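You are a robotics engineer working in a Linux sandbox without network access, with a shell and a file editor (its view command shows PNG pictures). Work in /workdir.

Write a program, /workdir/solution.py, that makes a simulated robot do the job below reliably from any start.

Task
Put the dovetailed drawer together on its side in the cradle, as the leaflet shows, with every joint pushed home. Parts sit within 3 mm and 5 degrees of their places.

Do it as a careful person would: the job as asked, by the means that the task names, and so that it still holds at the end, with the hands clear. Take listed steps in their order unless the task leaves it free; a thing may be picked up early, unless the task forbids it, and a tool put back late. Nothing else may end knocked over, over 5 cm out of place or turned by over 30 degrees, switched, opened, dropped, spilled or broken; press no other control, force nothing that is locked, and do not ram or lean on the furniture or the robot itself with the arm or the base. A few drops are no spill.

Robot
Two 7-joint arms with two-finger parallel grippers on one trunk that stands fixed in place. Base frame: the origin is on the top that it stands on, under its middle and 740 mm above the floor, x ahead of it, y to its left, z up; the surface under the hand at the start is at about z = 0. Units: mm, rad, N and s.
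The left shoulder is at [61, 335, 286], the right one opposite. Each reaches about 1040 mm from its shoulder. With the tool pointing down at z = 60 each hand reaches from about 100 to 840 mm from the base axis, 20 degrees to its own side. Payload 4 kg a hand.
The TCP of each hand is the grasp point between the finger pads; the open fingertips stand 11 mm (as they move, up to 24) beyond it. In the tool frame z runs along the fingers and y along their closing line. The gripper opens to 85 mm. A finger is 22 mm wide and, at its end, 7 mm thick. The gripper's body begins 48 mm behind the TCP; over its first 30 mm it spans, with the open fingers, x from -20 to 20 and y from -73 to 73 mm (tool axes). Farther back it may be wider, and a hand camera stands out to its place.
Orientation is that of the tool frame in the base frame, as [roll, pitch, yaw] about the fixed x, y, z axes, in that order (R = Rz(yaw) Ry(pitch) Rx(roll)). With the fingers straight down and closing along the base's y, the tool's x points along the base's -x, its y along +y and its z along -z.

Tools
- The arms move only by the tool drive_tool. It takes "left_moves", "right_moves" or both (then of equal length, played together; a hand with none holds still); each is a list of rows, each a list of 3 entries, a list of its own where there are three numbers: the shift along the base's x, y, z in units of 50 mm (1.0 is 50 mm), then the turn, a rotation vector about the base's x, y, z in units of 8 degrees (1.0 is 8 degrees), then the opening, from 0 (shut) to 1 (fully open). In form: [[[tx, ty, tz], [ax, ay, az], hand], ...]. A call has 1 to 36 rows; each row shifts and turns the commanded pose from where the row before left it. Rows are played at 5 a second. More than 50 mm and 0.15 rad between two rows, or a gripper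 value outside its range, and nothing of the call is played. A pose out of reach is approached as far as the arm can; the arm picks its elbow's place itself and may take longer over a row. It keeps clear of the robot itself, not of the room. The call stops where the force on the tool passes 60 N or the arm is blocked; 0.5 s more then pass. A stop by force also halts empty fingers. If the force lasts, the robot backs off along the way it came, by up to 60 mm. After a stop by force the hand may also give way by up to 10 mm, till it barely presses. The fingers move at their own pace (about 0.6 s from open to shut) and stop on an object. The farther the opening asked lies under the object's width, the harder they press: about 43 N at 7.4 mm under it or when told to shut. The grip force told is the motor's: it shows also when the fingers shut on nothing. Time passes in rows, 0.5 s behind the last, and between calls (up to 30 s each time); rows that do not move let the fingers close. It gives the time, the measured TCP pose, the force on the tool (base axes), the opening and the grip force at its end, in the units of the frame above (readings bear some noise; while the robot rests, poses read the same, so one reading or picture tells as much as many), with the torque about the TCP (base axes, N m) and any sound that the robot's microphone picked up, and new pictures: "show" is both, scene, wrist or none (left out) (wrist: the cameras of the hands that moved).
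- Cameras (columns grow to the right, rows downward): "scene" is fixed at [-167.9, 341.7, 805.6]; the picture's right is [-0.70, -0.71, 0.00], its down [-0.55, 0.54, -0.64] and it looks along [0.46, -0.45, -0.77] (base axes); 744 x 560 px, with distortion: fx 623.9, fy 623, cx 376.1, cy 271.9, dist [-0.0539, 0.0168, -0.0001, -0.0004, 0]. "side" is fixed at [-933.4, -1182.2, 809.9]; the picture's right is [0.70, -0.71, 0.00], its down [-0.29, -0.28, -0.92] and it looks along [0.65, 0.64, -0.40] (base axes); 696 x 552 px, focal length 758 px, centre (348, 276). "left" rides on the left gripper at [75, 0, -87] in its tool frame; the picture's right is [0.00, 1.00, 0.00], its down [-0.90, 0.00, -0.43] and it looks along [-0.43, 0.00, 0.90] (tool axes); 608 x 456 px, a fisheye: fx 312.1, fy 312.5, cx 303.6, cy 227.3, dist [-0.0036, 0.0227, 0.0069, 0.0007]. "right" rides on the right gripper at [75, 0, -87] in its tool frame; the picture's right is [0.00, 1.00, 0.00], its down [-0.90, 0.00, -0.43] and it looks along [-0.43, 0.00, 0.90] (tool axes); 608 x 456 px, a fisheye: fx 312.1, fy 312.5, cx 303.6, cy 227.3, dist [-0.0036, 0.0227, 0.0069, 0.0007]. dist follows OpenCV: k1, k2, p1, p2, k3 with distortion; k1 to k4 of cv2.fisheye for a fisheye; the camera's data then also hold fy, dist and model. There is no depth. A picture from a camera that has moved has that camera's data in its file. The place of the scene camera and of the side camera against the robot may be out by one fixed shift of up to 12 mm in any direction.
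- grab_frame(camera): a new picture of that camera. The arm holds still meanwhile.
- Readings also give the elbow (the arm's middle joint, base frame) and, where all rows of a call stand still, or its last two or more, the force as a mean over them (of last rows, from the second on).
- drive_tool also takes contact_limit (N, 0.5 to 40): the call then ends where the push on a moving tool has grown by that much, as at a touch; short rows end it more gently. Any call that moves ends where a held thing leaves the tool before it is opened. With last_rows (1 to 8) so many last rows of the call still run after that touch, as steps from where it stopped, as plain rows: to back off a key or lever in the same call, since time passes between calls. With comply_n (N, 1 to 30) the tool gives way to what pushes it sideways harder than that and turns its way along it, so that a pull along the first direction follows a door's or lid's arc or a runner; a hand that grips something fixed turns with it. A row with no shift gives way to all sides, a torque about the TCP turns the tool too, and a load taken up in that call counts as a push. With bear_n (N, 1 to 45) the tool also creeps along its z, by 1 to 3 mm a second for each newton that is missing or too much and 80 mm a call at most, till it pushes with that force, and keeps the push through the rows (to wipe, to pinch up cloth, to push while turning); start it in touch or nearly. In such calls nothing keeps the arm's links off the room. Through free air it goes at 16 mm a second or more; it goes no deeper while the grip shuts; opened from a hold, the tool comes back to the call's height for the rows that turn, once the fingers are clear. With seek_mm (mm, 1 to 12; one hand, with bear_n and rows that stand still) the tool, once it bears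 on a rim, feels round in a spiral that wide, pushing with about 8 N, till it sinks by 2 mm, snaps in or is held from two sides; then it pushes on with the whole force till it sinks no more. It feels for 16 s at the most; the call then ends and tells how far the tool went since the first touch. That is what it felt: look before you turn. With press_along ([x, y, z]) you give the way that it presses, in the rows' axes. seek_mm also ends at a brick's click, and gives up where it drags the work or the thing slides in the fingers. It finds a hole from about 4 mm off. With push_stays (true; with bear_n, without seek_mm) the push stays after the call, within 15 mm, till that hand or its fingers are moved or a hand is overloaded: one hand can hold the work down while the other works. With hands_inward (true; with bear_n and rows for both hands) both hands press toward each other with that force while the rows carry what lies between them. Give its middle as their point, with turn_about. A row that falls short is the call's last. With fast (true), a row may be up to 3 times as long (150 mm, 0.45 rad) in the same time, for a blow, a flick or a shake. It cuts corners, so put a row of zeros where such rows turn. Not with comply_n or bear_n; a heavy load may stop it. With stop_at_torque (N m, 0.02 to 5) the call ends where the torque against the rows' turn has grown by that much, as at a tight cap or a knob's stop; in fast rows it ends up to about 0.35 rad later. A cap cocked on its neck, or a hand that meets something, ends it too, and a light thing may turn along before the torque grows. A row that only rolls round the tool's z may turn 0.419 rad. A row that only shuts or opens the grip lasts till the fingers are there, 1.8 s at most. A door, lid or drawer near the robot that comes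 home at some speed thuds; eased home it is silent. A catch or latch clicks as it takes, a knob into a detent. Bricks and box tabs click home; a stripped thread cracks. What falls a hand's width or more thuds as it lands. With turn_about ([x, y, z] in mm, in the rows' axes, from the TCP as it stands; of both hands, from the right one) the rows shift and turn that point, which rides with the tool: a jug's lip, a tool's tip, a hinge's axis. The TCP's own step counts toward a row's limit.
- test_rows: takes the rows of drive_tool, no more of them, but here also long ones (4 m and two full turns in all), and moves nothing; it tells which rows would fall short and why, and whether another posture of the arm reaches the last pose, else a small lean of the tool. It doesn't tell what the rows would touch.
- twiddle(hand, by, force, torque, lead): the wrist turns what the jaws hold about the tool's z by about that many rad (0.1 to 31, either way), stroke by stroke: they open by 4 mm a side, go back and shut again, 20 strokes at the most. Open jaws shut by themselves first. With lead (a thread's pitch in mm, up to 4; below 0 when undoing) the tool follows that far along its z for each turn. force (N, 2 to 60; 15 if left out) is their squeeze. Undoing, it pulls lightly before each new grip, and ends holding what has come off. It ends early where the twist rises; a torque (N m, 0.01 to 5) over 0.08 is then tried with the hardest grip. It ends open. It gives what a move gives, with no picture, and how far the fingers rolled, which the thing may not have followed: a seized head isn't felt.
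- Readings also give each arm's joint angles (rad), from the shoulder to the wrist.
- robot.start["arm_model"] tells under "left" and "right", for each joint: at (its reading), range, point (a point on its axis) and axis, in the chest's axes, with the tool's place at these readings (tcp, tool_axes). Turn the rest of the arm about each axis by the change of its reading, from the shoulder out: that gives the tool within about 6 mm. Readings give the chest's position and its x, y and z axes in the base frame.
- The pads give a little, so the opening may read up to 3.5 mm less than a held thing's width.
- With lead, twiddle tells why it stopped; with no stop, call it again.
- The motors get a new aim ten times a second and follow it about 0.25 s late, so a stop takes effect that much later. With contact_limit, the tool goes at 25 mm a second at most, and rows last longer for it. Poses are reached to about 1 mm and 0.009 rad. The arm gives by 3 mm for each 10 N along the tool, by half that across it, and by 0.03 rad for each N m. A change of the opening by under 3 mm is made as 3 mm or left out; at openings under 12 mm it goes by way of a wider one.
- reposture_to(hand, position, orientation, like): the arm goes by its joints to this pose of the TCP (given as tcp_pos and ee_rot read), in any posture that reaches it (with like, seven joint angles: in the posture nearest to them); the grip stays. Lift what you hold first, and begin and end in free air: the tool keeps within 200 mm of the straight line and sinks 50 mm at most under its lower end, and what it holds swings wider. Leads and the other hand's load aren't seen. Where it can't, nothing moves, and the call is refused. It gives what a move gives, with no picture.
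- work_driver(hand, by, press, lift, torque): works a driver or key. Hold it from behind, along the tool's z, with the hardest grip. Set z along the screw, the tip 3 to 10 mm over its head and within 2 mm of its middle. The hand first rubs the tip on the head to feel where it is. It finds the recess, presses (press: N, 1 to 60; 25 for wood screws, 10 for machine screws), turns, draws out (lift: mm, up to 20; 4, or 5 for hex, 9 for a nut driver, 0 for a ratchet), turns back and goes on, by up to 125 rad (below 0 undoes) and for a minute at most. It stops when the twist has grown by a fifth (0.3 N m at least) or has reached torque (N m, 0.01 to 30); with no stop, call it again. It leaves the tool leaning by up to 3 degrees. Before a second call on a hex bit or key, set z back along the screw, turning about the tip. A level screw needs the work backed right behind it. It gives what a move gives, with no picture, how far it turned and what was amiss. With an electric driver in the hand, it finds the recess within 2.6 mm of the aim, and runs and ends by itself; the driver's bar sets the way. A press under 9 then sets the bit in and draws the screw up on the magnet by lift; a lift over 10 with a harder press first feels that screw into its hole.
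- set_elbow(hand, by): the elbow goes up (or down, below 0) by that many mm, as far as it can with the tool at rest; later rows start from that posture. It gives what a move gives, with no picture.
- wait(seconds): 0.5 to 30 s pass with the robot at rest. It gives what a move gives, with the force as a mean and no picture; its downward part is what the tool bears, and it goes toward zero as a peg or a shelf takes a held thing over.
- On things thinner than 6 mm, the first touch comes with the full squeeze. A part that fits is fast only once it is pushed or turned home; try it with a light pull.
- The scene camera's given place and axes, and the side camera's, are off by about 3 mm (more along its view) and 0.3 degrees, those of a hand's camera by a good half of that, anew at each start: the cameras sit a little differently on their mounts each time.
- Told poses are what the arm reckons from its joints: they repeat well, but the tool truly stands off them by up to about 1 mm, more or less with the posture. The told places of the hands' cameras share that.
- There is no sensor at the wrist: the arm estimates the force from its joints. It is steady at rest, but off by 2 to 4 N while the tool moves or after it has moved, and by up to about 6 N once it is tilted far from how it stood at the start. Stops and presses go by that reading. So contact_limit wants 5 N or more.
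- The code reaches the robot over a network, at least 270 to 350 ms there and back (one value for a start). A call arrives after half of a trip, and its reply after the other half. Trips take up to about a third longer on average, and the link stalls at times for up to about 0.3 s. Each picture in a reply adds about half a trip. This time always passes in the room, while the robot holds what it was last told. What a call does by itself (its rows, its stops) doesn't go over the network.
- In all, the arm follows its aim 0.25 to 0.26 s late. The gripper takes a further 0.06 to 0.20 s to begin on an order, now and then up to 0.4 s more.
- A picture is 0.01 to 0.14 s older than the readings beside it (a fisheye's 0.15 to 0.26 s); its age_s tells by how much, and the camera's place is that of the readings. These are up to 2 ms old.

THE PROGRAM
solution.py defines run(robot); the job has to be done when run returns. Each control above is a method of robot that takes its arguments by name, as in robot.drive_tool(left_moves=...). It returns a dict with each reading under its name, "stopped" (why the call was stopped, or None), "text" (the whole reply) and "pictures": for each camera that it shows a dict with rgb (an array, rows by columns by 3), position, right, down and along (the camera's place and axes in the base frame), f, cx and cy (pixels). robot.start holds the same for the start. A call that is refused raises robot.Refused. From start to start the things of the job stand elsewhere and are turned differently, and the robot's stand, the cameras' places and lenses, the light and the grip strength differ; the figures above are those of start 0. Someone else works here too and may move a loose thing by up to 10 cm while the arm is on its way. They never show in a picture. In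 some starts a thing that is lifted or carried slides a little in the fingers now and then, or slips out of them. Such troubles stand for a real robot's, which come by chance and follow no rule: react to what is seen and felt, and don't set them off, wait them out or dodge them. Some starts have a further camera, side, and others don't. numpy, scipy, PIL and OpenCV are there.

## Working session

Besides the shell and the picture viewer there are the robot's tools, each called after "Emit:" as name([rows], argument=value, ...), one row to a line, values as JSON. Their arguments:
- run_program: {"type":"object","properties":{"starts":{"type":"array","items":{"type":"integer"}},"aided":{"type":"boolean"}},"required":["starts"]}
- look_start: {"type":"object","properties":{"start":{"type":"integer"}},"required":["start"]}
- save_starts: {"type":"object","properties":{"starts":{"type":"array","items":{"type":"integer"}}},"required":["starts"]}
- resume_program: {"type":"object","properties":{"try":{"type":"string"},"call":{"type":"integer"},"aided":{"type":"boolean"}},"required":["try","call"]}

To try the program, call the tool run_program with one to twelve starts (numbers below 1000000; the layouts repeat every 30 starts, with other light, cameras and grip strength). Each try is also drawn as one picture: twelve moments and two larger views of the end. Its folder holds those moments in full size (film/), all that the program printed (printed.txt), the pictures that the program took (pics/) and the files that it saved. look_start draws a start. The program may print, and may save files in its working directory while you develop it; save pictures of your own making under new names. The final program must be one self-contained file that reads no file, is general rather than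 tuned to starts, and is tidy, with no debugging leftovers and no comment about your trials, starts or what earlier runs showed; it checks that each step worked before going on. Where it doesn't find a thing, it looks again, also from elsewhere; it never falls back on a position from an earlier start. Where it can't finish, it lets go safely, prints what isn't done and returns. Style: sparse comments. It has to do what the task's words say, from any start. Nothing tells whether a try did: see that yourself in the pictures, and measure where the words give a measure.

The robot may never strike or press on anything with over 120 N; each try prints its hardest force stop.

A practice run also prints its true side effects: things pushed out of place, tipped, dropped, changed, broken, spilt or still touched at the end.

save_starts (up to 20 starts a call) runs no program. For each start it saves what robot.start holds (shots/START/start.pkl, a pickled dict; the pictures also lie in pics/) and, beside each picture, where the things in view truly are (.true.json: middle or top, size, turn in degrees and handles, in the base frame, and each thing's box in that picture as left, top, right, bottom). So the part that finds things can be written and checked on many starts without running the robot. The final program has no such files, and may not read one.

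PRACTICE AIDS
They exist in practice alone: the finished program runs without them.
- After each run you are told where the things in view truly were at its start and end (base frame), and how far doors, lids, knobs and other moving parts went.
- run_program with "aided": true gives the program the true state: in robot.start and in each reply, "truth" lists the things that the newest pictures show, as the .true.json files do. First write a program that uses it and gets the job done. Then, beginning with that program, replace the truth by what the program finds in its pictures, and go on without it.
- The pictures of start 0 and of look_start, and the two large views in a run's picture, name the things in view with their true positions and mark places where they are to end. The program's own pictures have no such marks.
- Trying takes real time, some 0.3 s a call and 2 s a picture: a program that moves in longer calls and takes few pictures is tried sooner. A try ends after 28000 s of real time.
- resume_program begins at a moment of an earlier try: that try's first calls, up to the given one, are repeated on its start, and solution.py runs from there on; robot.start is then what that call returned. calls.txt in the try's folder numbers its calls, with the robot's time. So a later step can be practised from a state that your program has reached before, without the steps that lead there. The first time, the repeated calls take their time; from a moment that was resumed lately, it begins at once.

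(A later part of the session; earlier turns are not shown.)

View /workdir/tmp/a.png

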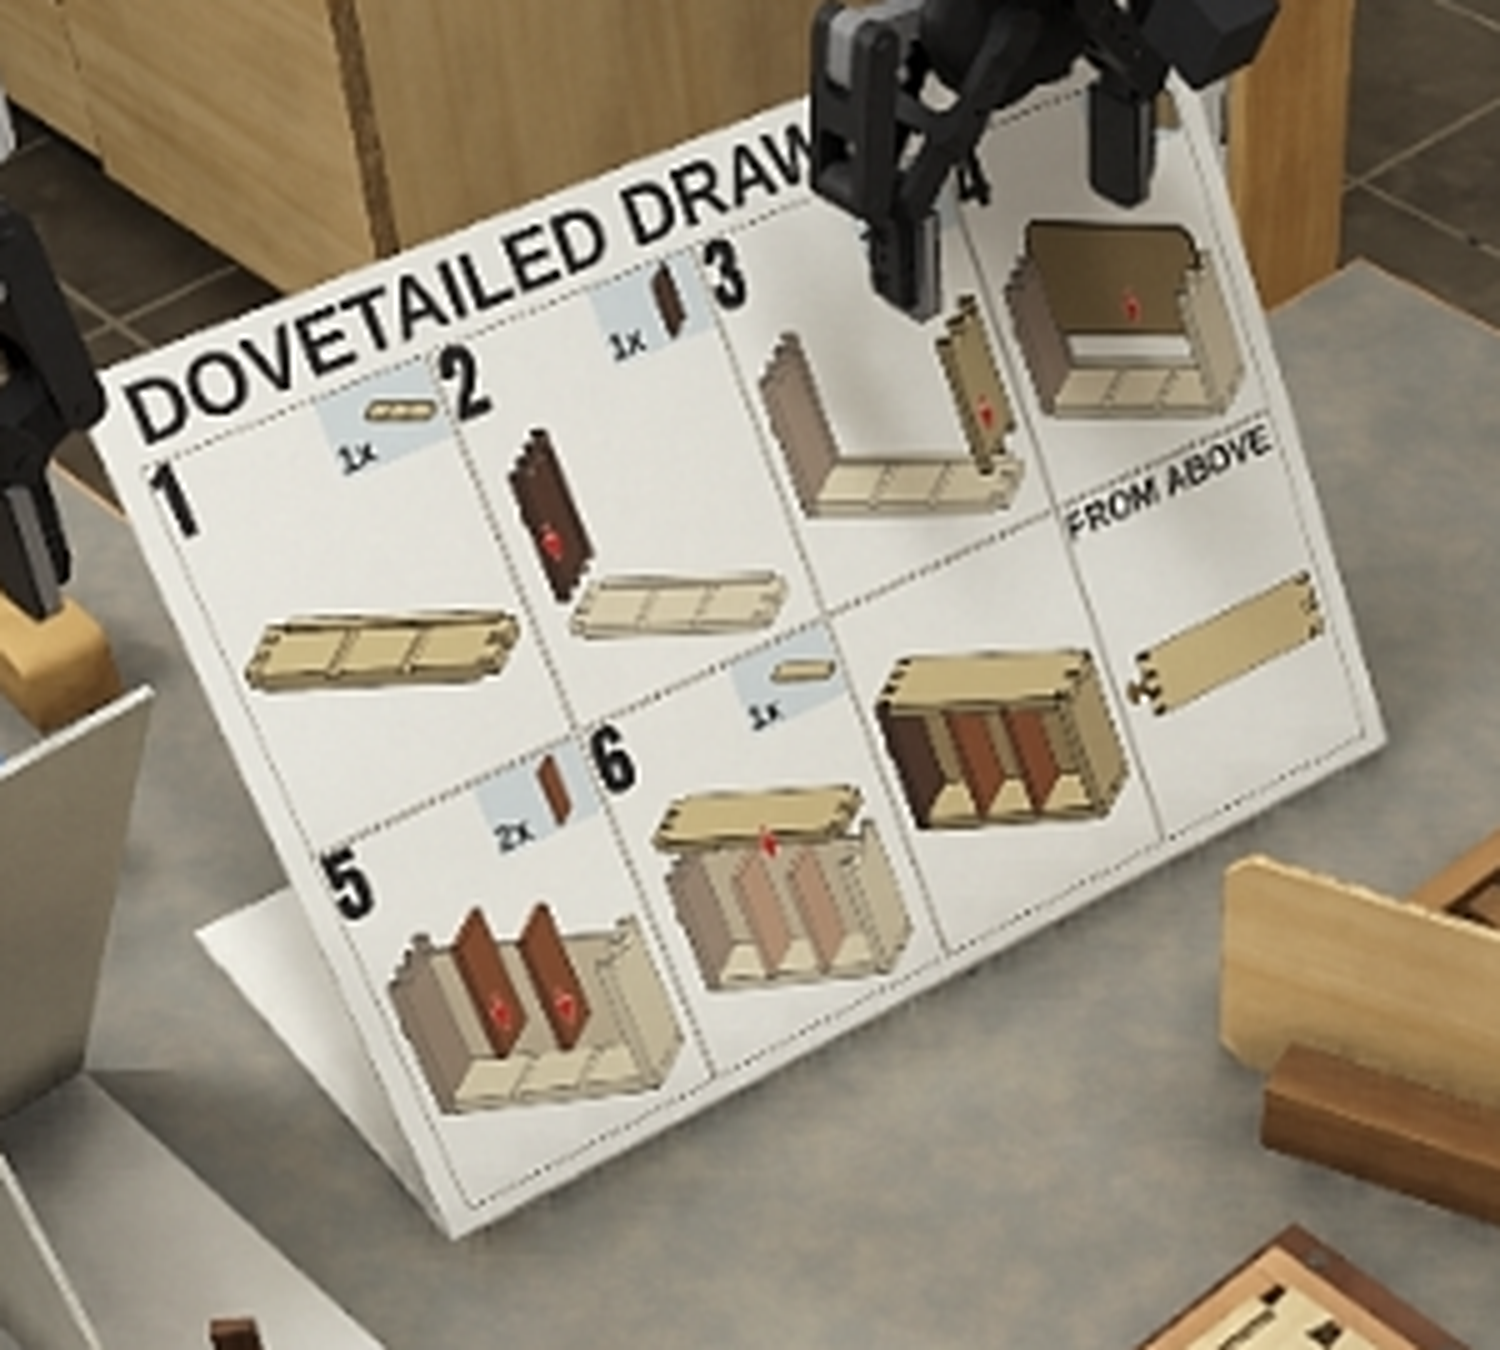

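View /workdir/tmp/b.png

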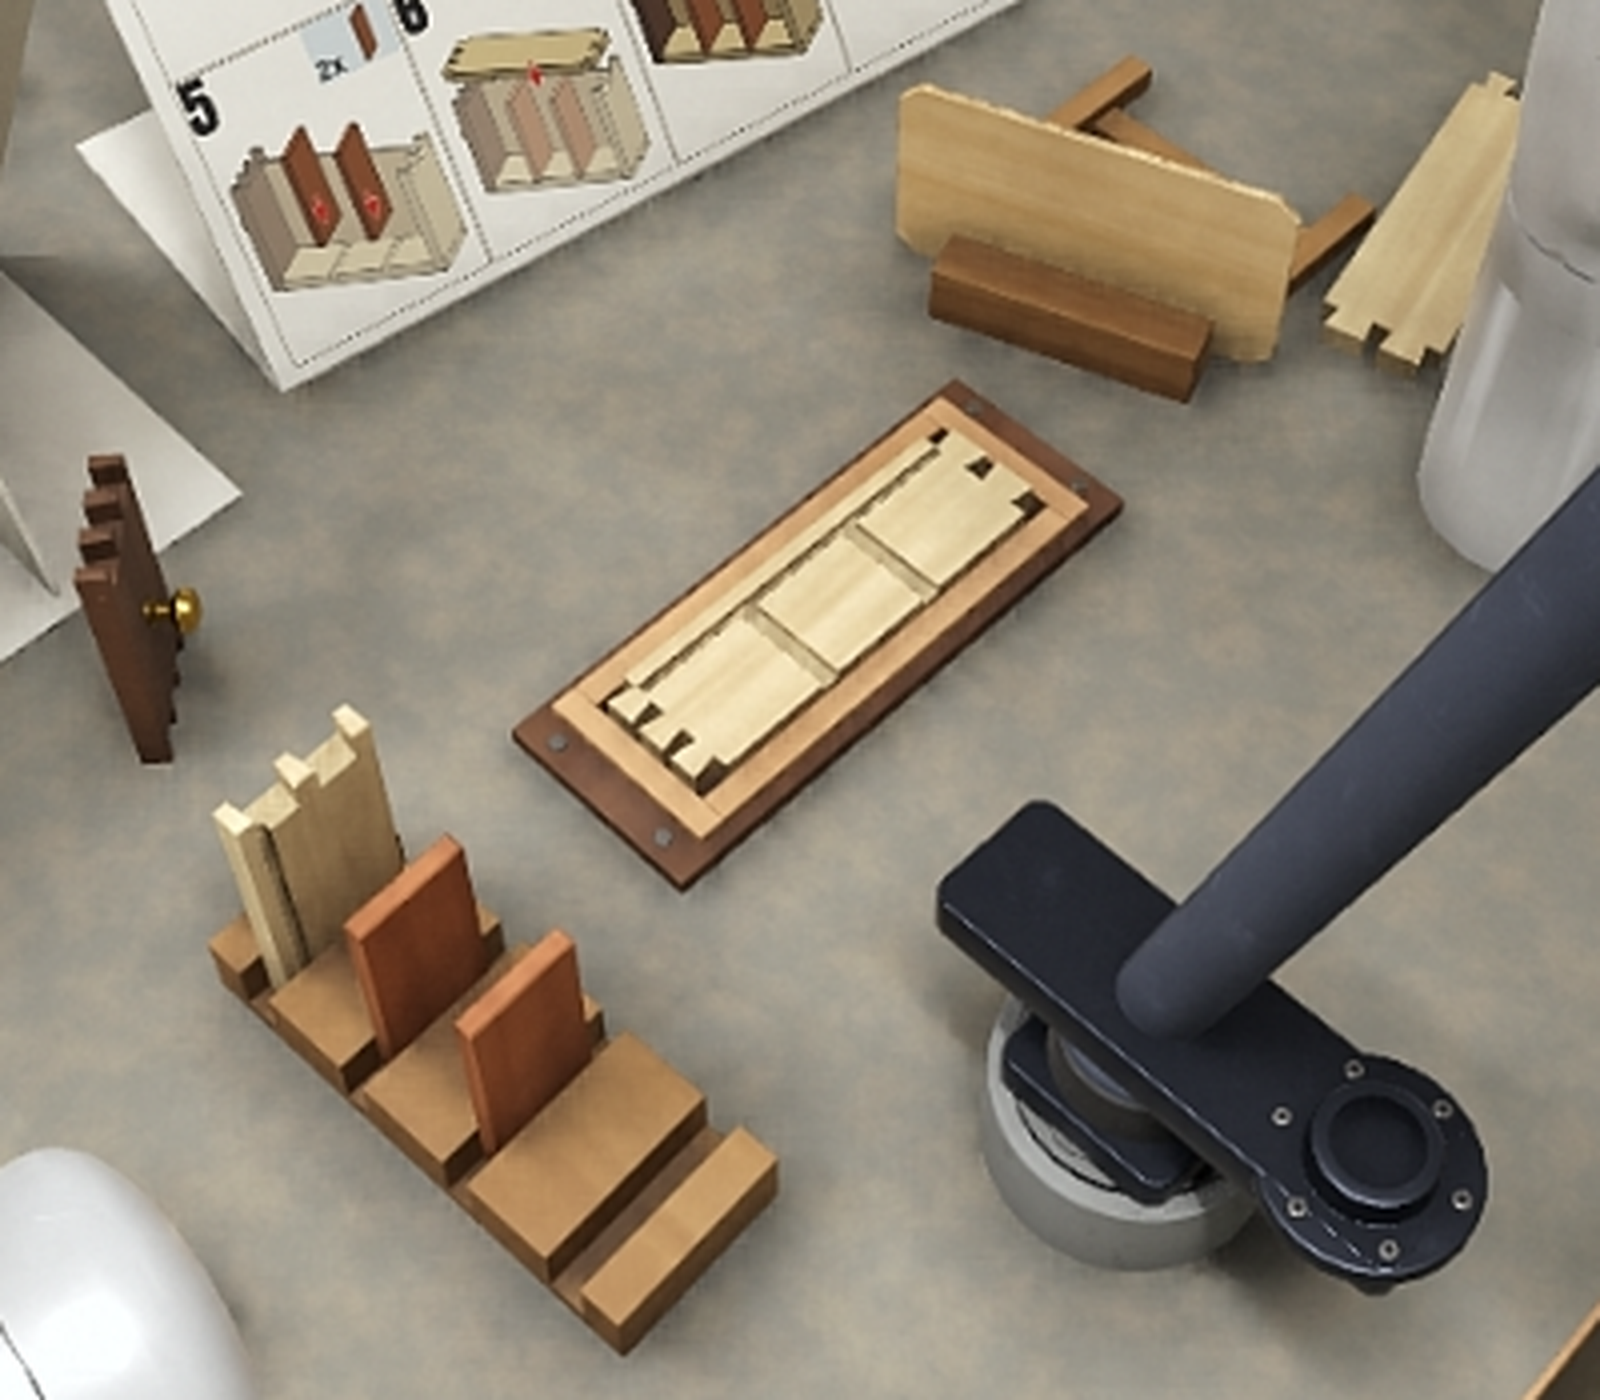

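View /workdir/tmp/c.png

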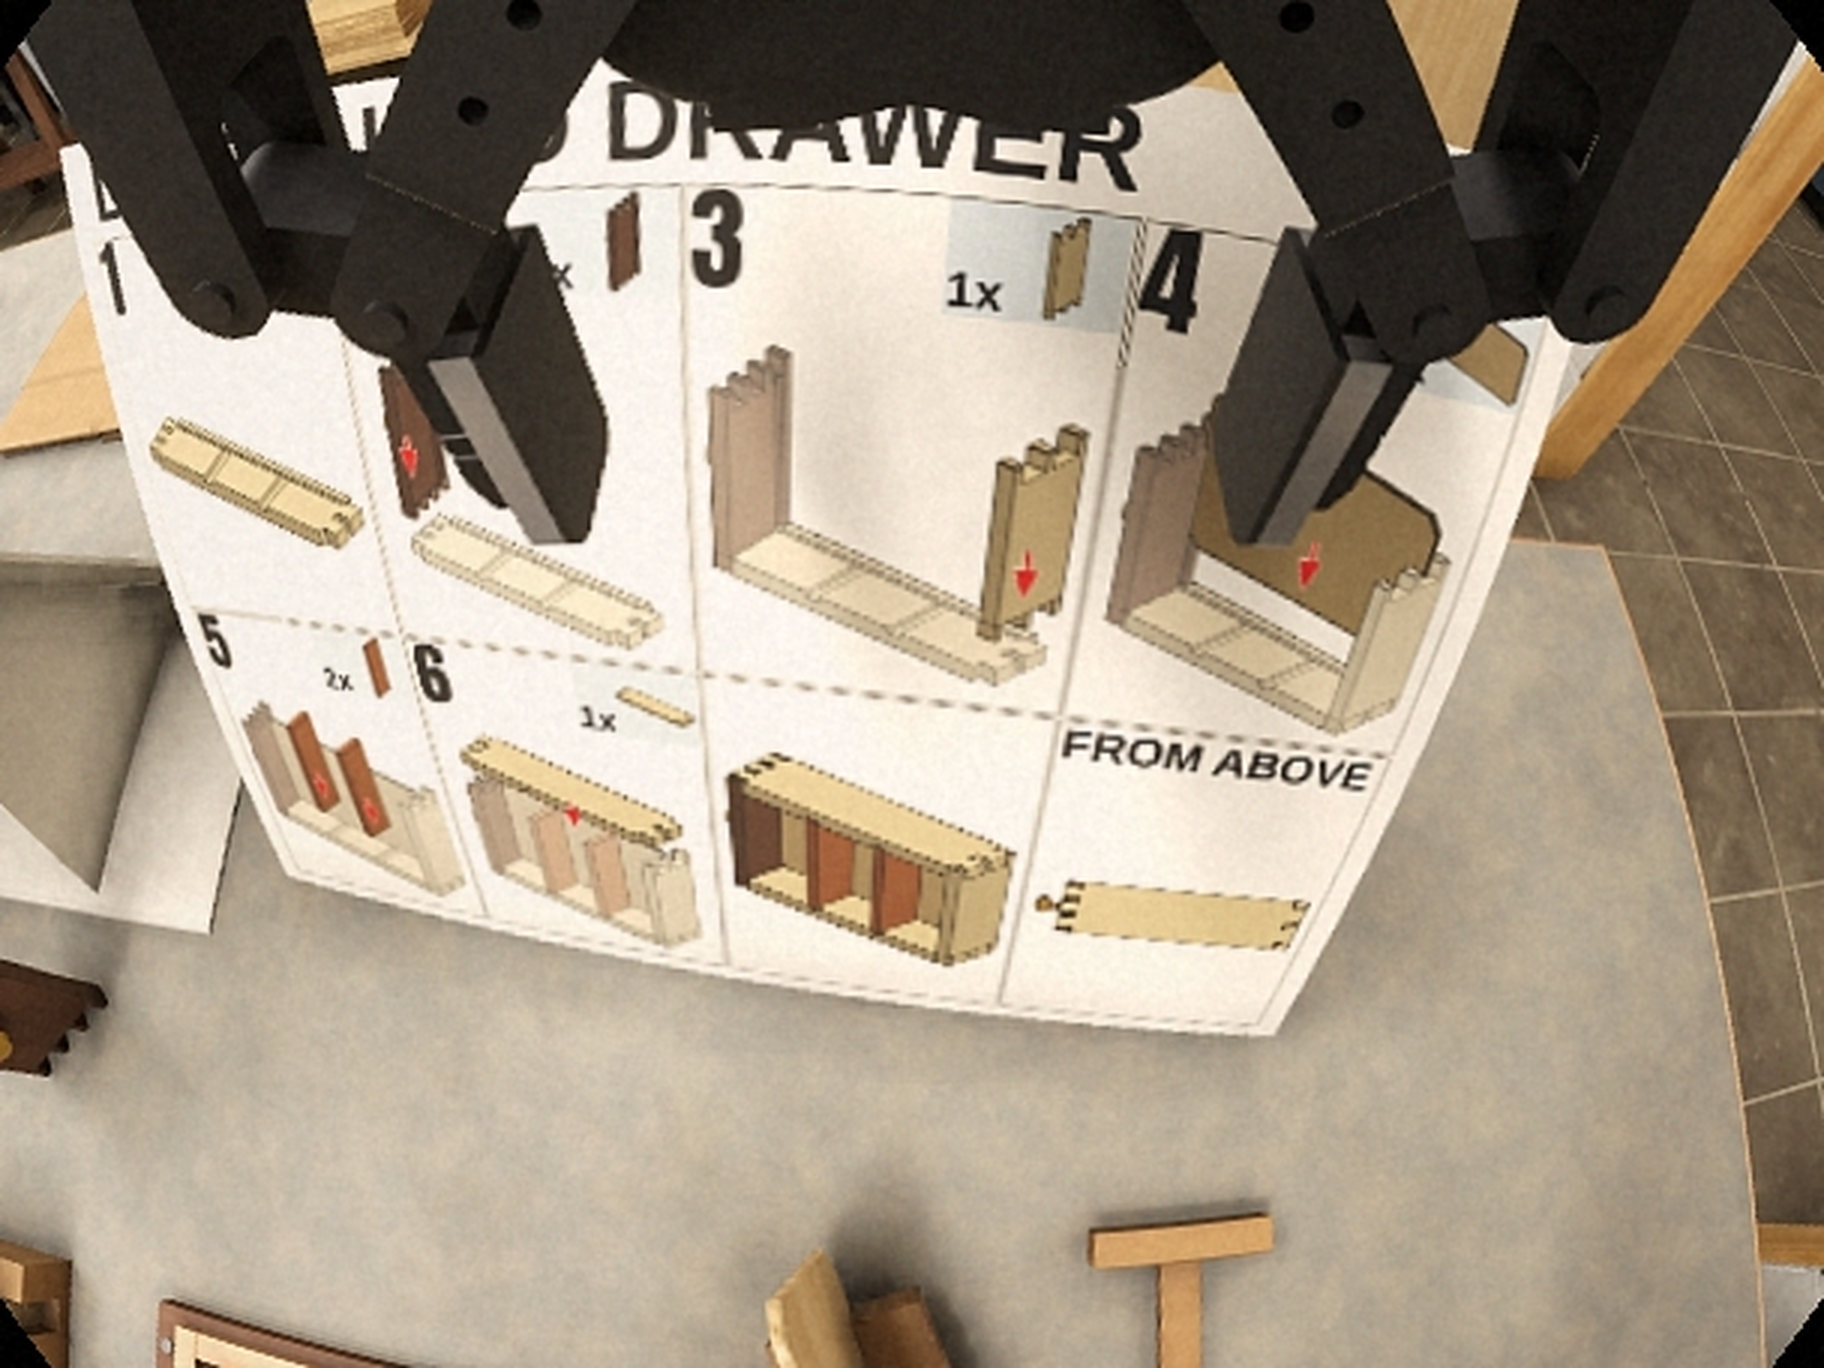

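```bash
cd /workdir; cat > tools/list.py <<'E'
import json,glob,pickle
names=['lower drawer side','drawer front','slotted block','drawer back','drawer bottom','upper drawer side','board rest','drawer leaflet']
allnames=set()
for s in range(30):
    th={}
    for f in glob.glob(f'shots/{s}/pics/*.true.json'):
        for t in json.load(open(f))['things']:
            k=(t['name'],tuple(t.get('centre',t.get('top',[0]))))
            th[k]=t
            allnames.add(t['name'])
            if 'size' not in t and s<8: print(t)
    st=pickle.load(open(f'shots/{s}/start.pkl','rb'))
    out=f'{s:2d} '
    for n in names:
        c=[t for k,t in th.items() if k[0]==n]
        if not c: out+='| -- '; continue
        t=c[0]
        out+='| %d,%d,%d y%d t%d '%(*t['centre'],t['yaw'],t['tilt'])
    print(out, len(st['pictures']))
print(names)
print(allnames)
E
python3 tools/list.py
```

```text
 0 | 220,-80,15 y-90 t0 | 370,121,60 y49 t0 | 166,142,15 y3 t0 | 241,146,68 y3 t0 | 256,-271,60 y20 t3 | 172,-435,6 y102 t0 | 270,-375,7 y-90 t0 | 533,-220,133 y-97 t0  4
 1 | 320,70,15 y-90 t0 | 184,120,60 y-105 t0 | 384,231,15 y-7 t0 | 458,223,68 y-7 t0 | 307,-101,60 y15 t3 | 218,-283,15 y-113 t8 | 290,-229,7 y-116 t0 | 577,-86,133 y-89 t0  4
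 2 | 320,20,15 y-90 t0 | 139,143,60 y-131 t0 | 354,275,15 y9 t0 | 428,287,68 y9 t0 | 252,-154,60 y9 t3 | 290,-347,10 y93 t3 | 301,-292,7 y-124 t0 | 604,-215,133 y-92 t0  4
 3 | 270,-130,15 y-90 t0 | 381,-50,60 y-161 t0 | 345,126,15 y-15 t0 | 418,106,68 y-15 t0 | 304,-286,60 y7 t2 | 322,-446,19 y-146 t4 | 277,-451,7 y-55 t0 | 574,-258,133 y-90 t0  4
 4 | 320,-80,15 y-90 t0 | 178,190,60 y-143 t0 | 366,112,15 y-12 t0 | 439,97,68 y-12 t0 | 408,-249,60 y13 t3 | 281,-467,6 y171 t0 | -- | 630,-275,133 y-90 t0  4
{'name': 'brown carton front top flap', 'centre': [779.0, 290.0, 2.0], 'handles': [[754.0, 290.0, 2.0]], 'moves': 'turns', 'axis': [0.0, 1.0, 0.0], 'pivot': [812.0, 290.0, 2.0], 'now': 0.0, 'shut_open': [90.0, 0.0]}
{'name': 'brown carton back top flap', 'centre': [779.0, 420.0, 10.0], 'handles': [[754.0, 420.0, 10.0]], 'moves': 'turns', 'axis': [0.0, -1.0, 0.0], 'pivot': [812.0, 420.0, 10.0], 'now': 0.0, 'shut_open': [90.0, 0.0], 'box': [55, 318, 69, 335]}
{'name': 'brown carton left top flap', 'centre': [783.0, 260.0, 8.0], 'handles': [[758.0, 260.0, 8.0]], 'moves': 'turns', 'axis': [0.0, -1.0, -0.03], 'pivot': [816.0, 260.0, 8.0], 'now': 0.0, 'shut_open': [90.0, 0.0]}
{'name': 'brown carton right top flap', 'centre': [783.0, 450.0, 4.0], 'handles': [[758.0, 450.0, 4.0]], 'moves': 'turns', 'axis': [0.0, 1.0, 0.03], 'pivot': [816.0, 450.0, 4.0], 'now': -0.0, 'shut_open': [90.0, 0.0]}
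{'name': 'brown carton front top flap', 'centre': [779.0, 290.0, 2.0], 'handles': [[754.0, 290.0, 2.0]], 'moves': 'turns', 'axis': [0.0, 1.0, 0.0], 'pivot': [812.0, 290.0, 2.0], 'now': 0.0, 'shut_open': [90.0, 0.0], 'box': [-10, 279, 9, 300]}
{'name': 'brown carton back top flap', 'centre': [779.0, 420.0, 10.0], 'handles': [[754.0, 420.0, 10.0]], 'moves': 'turns', 'axis': [0.0, -1.0, 0.0], 'pivot': [812.0, 420.0, 10.0], 'now': 0.0, 'shut_open': [90.0, 0.0]}
{'name': 'brown carton left top flap', 'centre': [783.0, 260.0, 8.0], 'handles': [[758.0, 260.0, 8.0]], 'moves': 'turns', 'axis': [0.0, -1.0, -0.03], 'pivot': [816.0, 260.0, 8.0], 'now': 0.0, 'shut_open': [90.0, 0.0], 'box': [-10, 269, 5, 294]}
{'name': 'brown carton right top flap', 'centre': [783.0, 450.0, 4.0], 'handles': [[758.0, 450.0, 4.0]], 'moves': 'turns', 'axis': [0.0, 1.0, 0.03], 'pivot': [816.0, 450.0, 4.0], 'now': -0.0, 'shut_open': [90.0, 0.0]}
{'name': 'brown carton front top flap', 'centre': [779.0, 290.0, 2.0], 'handles': [[754.0, 290.0, 2.0]], 'moves': 'turns', 'axis': [0.0, 1.0, 0.0], 'pivot': [812.0, 290.0, 2.0], 'now': 0.0, 'shut_open': [90.0, 0.0]}
{'name': 'brown carton back top flap', 'centre': [779.0, 420.0, 10.0], 'handles': [[754.0, 420.0, 10.0]], 'moves': 'turns', 'axis': [0.0, -1.0, 0.0], 'pivot': [812.0, 420.0, 10.0], 'now': 0.0, 'shut_open': [90.0, 0.0], 'box': [553, 311, 592, 339]}
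{'name': 'brown carton left top flap', 'centre': [783.0, 260.0, 8.0], 'handles': [[758.0, 260.0, 8.0]], 'moves': 'turns', 'axis': [0.0, -1.0, -0.03], 'pivot': [816.0, 260.0, 8.0], 'now': 0.0, 'shut_open': [90.0, 0.0]}
{'name': 'brown carton right top flap', 'centre': [783.0, 450.0, 4.0], 'handles': [[758.0, 450.0, 4.0]], 'moves': 'turns', 'axis': [0.0, 1.0, 0.03], 'pivot': [816.0, 450.0, 4.0], 'now': -0.0, 'shut_open': [90.0, 0.0], 'box': [555, 310, 590, 318]}
{'name': 'brown carton front top flap', 'centre': [779.0, 290.0, 2.0], 'handles': [[754.0, 290.0, 2.0]], 'moves': 'turns', 'axis': [0.0, 1.0, 0.0], 'pivot': [812.0, 290.0, 2.0], 'now': 0.0, 'shut_open': [90.0, 0.0], 'box': [200, 292, 335, 332]}
{'name': 'brown carton back top flap', 'centre': [779.0, 420.0, 10.0], 'handles': [[754.0, 420.0, 10.0]], 'moves': 'turns', 'axis': [0.0, -1.0, 0.0], 'pivot': [812.0, 420.0, 10.0], 'now': 0.0, 'shut_open': [90.0, 0.0], 'box': [294, 296, 413, 336]}
{'name': 'brown carton left top flap', 'centre': [783.0, 260.0, 8.0], 'handles': [[758.0, 260.0, 8.0]], 'moves': 'turns', 'axis': [0.0, -1.0, -0.03], 'pivot': [816.0, 260.0, 8.0], 'now': 0.0, 'shut_open': [90.0, 0.0], 'box': [201, 296, 290, 337]}
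{'name': 'brown carton right top flap', 'centre': [783.0, 450.0, 4.0], 'handles': [[758.0, 450.0, 4.0]], 'moves': 'turns', 'axis': [0.0, 1.0, 0.03], 'pivot': [816.0, 450.0, 4.0], 'now': -0.0, 'shut_open': [90.0, 0.0], 'box': [339, 295, 404, 300]}
 5 | -- | 326,-24,60 y-123 t0 | -- | 356,266,68 y-10 t0 | 222,-159,60 y30 t3 | 303,-353,15 y-128 t6 | 270,-275,7 y-90 t0 | 528,-106,133 y-89 t0  4
 6 | 320,20,15 y-90 t0 | 432,89,60 y151 t0 | 346,211,15 y-7 t0 | 421,202,68 y-7 t0 | 382,-170,60 y-27 t3 | 273,-389,6 y136 t0 | 370,-275,7 y-90 t0 | 620,-118,133 y-98 t0  4
 7 | 320,20,15 y-90 t0 | 125,86,60 y159 t0 | 384,209,15 y-26 t0 | 452,177,68 y-26 t0 | 354,-156,60 y34 t3 | 369,-412,6 y-41 t0 | 370,-275,7 y-90 t0 | 638,-161,133 y-89 t0  4
 8 | 270,20,15 y-90 t0 | 421,204,60 y112 t0 | -- | 280,246,68 y23 t0 | 296,-161,60 y-26 t3 | 247,-374,6 y179 t0 | -- | 574,-132,133 y-86 t0  4
 9 | 270,-30,15 y-90 t0 | 414,63,60 y31 t0 | 321,209,15 y4 t0 | 395,214,68 y4 t0 | 337,-227,60 y-13 t3 | 326,-429,13 y-38 t5 | 299,-376,7 y-83 t0 | 573,-193,133 y-90 t0  4
10 | 270,-80,15 y-90 t0 | 427,-160,60 y-168 t0 | 304,96,15 y9 t0 | 378,108,68 y9 t0 | 365,-261,60 y21 t3 | 230,-449,6 y141 t0 | 320,-375,7 y-90 t0 | 576,-234,133 y-90 t0  4
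11 | -- | 348,79,60 y-157 t0 | 317,196,15 y-6 t0 | 392,188,68 y-6 t0 | 325,-196,60 y14 t3 | 329,-329,20 y-177 t0 | 357,-346,7 y-86 t0 | 580,-170,133 y-101 t0  4
12 | 220,-80,15 y-90 t0 | 75,134,60 y-105 t0 | 305,144,15 y8 t0 | 379,154,68 y8 t0 | 164,-248,60 y3 t3 | 193,-487,6 y178 t0 | 270,-375,7 y-90 t0 | 507,-199,133 y-87 t0  4
13 | 320,-80,15 y-90 t0 | 474,-68,15 y-72 t90 | 306,113,15 y25 t0 | 374,145,68 y25 t0 | 282,-236,60 y-6 t3 | 390,-462,9 y-82 t2 | 370,-375,7 y-90 t0 | 612,-293,133 y-84 t0  4
14 | -- | 409,-189,60 y162 t0 | 294,64,15 y17 t0 | 366,86,68 y17 t0 | 211,-303,60 y-30 t3 | 212,-530,6 y-61 t0 | 320,-425,7 y-90 t0 | 571,-259,133 y-86 t0  4
15 | 320,-30,15 y-90 t0 | 179,-68,15 y-88 t90 | 282,178,15 y-30 t0 | 347,141,68 y-30 t0 | 321,-186,60 y6 t3 | 404,-409,14 y-123 t18 | 329,-344,7 y-106 t0 | 633,-171,133 y-88 t0  4
16 | 270,-30,15 y-90 t0 | 119,47,60 y-106 t0 | 249,216,15 y-22 t0 | 319,188,68 y-22 t0 | 227,-204,60 y-12 t3 | 273,-422,16 y51 t6 | -- | 580,-138,133 y-88 t0  4
17 | 270,70,15 y-90 t0 | 419,142,60 y14 t0 | 328,322,15 y11 t0 | 402,336,68 y11 t0 | 361,-115,60 y38 t3 | 295,-324,6 y-156 t0 | 320,-225,7 y-90 t0 | 572,-74,133 y-92 t0  4
18 | 320,20,15 y-90 t0 | 430,-68,60 y169 t0 | 344,197,15 y-5 t0 | 419,191,68 y-5 t0 | 384,-175,60 y15 t3 | 286,-330,17 y49 t7 | 370,-275,7 y-90 t0 | 614,-142,133 y-87 t0  4
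19 | 320,-80,15 y-90 t0 | 477,26,60 y79 t0 | 406,162,15 y-21 t0 | 476,134,68 y-21 t0 | 239,-260,60 y13 t3 | 274,-451,15 y77 t10 | 370,-375,7 y-90 t0 | 596,-235,133 y-89 t0  4
20 | 270,20,15 y-90 t0 | 438,145,60 y-93 t0 | 240,266,15 y14 t0 | 313,284,68 y14 t0 | 354,-171,60 y-4 t3 | 389,-10,6 y-116 t0 | 320,-275,7 y-90 t0 | 579,-153,133 y-93 t0  4
21 | 270,-30,15 y-90 t0 | 154,141,60 y161 t0 | 320,157,15 y4 t0 | 395,162,68 y4 t0 | 255,-184,60 y-4 t3 | 398,-17,6 y-68 t0 | 320,-325,7 y-90 t0 | 589,-150,133 y-90 t0  4
22 | -- | 99,17,60 y-82 t0 | 279,178,15 y13 t0 | 352,195,68 y13 t0 | 283,-294,60 y-1 t3 | 138,-471,6 y173 t0 | 270,-375,7 y-90 t0 | 514,-292,133 y-84 t0  4
23 | 320,20,15 y-90 t0 | 476,79,60 y86 t0 | 312,214,15 y-4 t0 | 386,209,68 y-4 t0 | 318,-186,60 y8 t3 | 324,-322,20 y5 t0 | 324,-322,7 y-85 t0 | 627,-169,133 y-90 t0  4
24 | 320,-30,15 y-90 t0 | 226,173,28 y-138 t90 | 347,215,15 y-5 t0 | 422,209,68 y-5 t0 | 401,-194,60 y19 t3 | 434,-375,18 y47 t13 | 370,-325,7 y-90 t0 | 637,-141,133 y-90 t0  4
25 | 270,-30,15 y-90 t0 | 409,-21,60 y-4 t0 | 269,219,15 y-18 t0 | 340,195,68 y-18 t0 | 327,-196,60 y24 t3 | 321,-365,14 y127 t6 | 320,-325,7 y-90 t0 | 587,-135,133 y-89 t0  4
26 | 270,20,15 y-90 t0 | 439,87,60 y9 t0 | 268,213,15 y17 t0 | 339,235,68 y17 t0 | 250,-175,60 y5 t3 | 367,-324,17 y-174 t24 | 318,-283,7 y-86 t0 | 589,-100,133 y-90 t0  4
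27 | 270,-30,15 y-90 t0 | 437,-4,60 y-59 t0 | 246,188,15 y-28 t0 | 313,154,68 y-28 t0 | 271,-212,60 y-11 t3 | 262,-334,20 y-177 t0 | 320,-325,7 y-90 t0 | 590,-188,133 y-91 t0  4
28 | 320,20,15 y-90 t0 | 146,-24,60 y-41 t0 | 325,225,15 y11 t0 | 399,239,68 y11 t0 | 306,-164,60 y-11 t3 | 203,-368,15 y51 t20 | 240,-298,7 y-68 t0 | 609,-110,133 y-101 t0  4
29 | 320,20,15 y-90 t0 | 454,10,60 y-32 t0 | 375,221,15 y13 t0 | 448,237,68 y13 t0 | 392,-164,60 y-7 t3 | 429,-397,16 y85 t6 | 393,-307,7 y-110 t0 | 638,-102,133 y-94 t0  4
['lower drawer side', 'drawer front', 'slotted block', 'drawer back', 'drawer bottom', 'upper drawer side', 'board rest', 'drawer leaflet']
{'drawer bottom', 'brown carton front top flap', 'ten-sided frame', 'brown carton right top flap', 'carton leaflet', 'drawer leaflet', 'knob pack', 'board rest', 'lower drawer side', 'drawer front', 'drawer back', 'upper drawer side', 'slim diamond', 'oak doorstop', 'brown carton back top flap', 'slotted block', 'brown carton left top flap', 'divider', 'panel block'}
```

```bash
cd /workdir; python3 -c "
from PIL import Image, ImageDraw
for k in range(3):
    W=Image.new('RGB',(620*3,467*4))
    for i in range(10):
        s=k*10+i
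        im=Image.open(f'shots/{s}/pics/000_scene.png'); print(s,im.size,end='; ')
        im=im.resize((620,467),Image.LANCZOS)
        ImageDraw.Draw(im).text((5,5),str(s),fill=(255,0,0))
        W.paste(im,((i%3)*620,(i//3)*467))
    W.save(f'tmp/m{k}.png')
"
```

```text
0 (744, 560); 1 (744, 560); 2 (744, 560); 3 (744, 560); 4 (744, 560); 5 (744, 560); 6 (744, 560); 7 (744, 560); 8 (744, 560); 9 (744, 560); 10 (744, 560); 11 (744, 560); 12 (744, 560); 13 (744, 560); 14 (744, 560); 15 (744, 560); 16 (744, 560); 17 (744, 560); 18 (744, 560); 19 (744, 560); 20 (744, 560); 21 (744, 560); 22 (744, 560); 23 (744, 560); 24 (744, 560); 25 (744, 560); 26 (744, 560); 27 (744, 560); 28 (744, 560); 29 (744, 560); 
```

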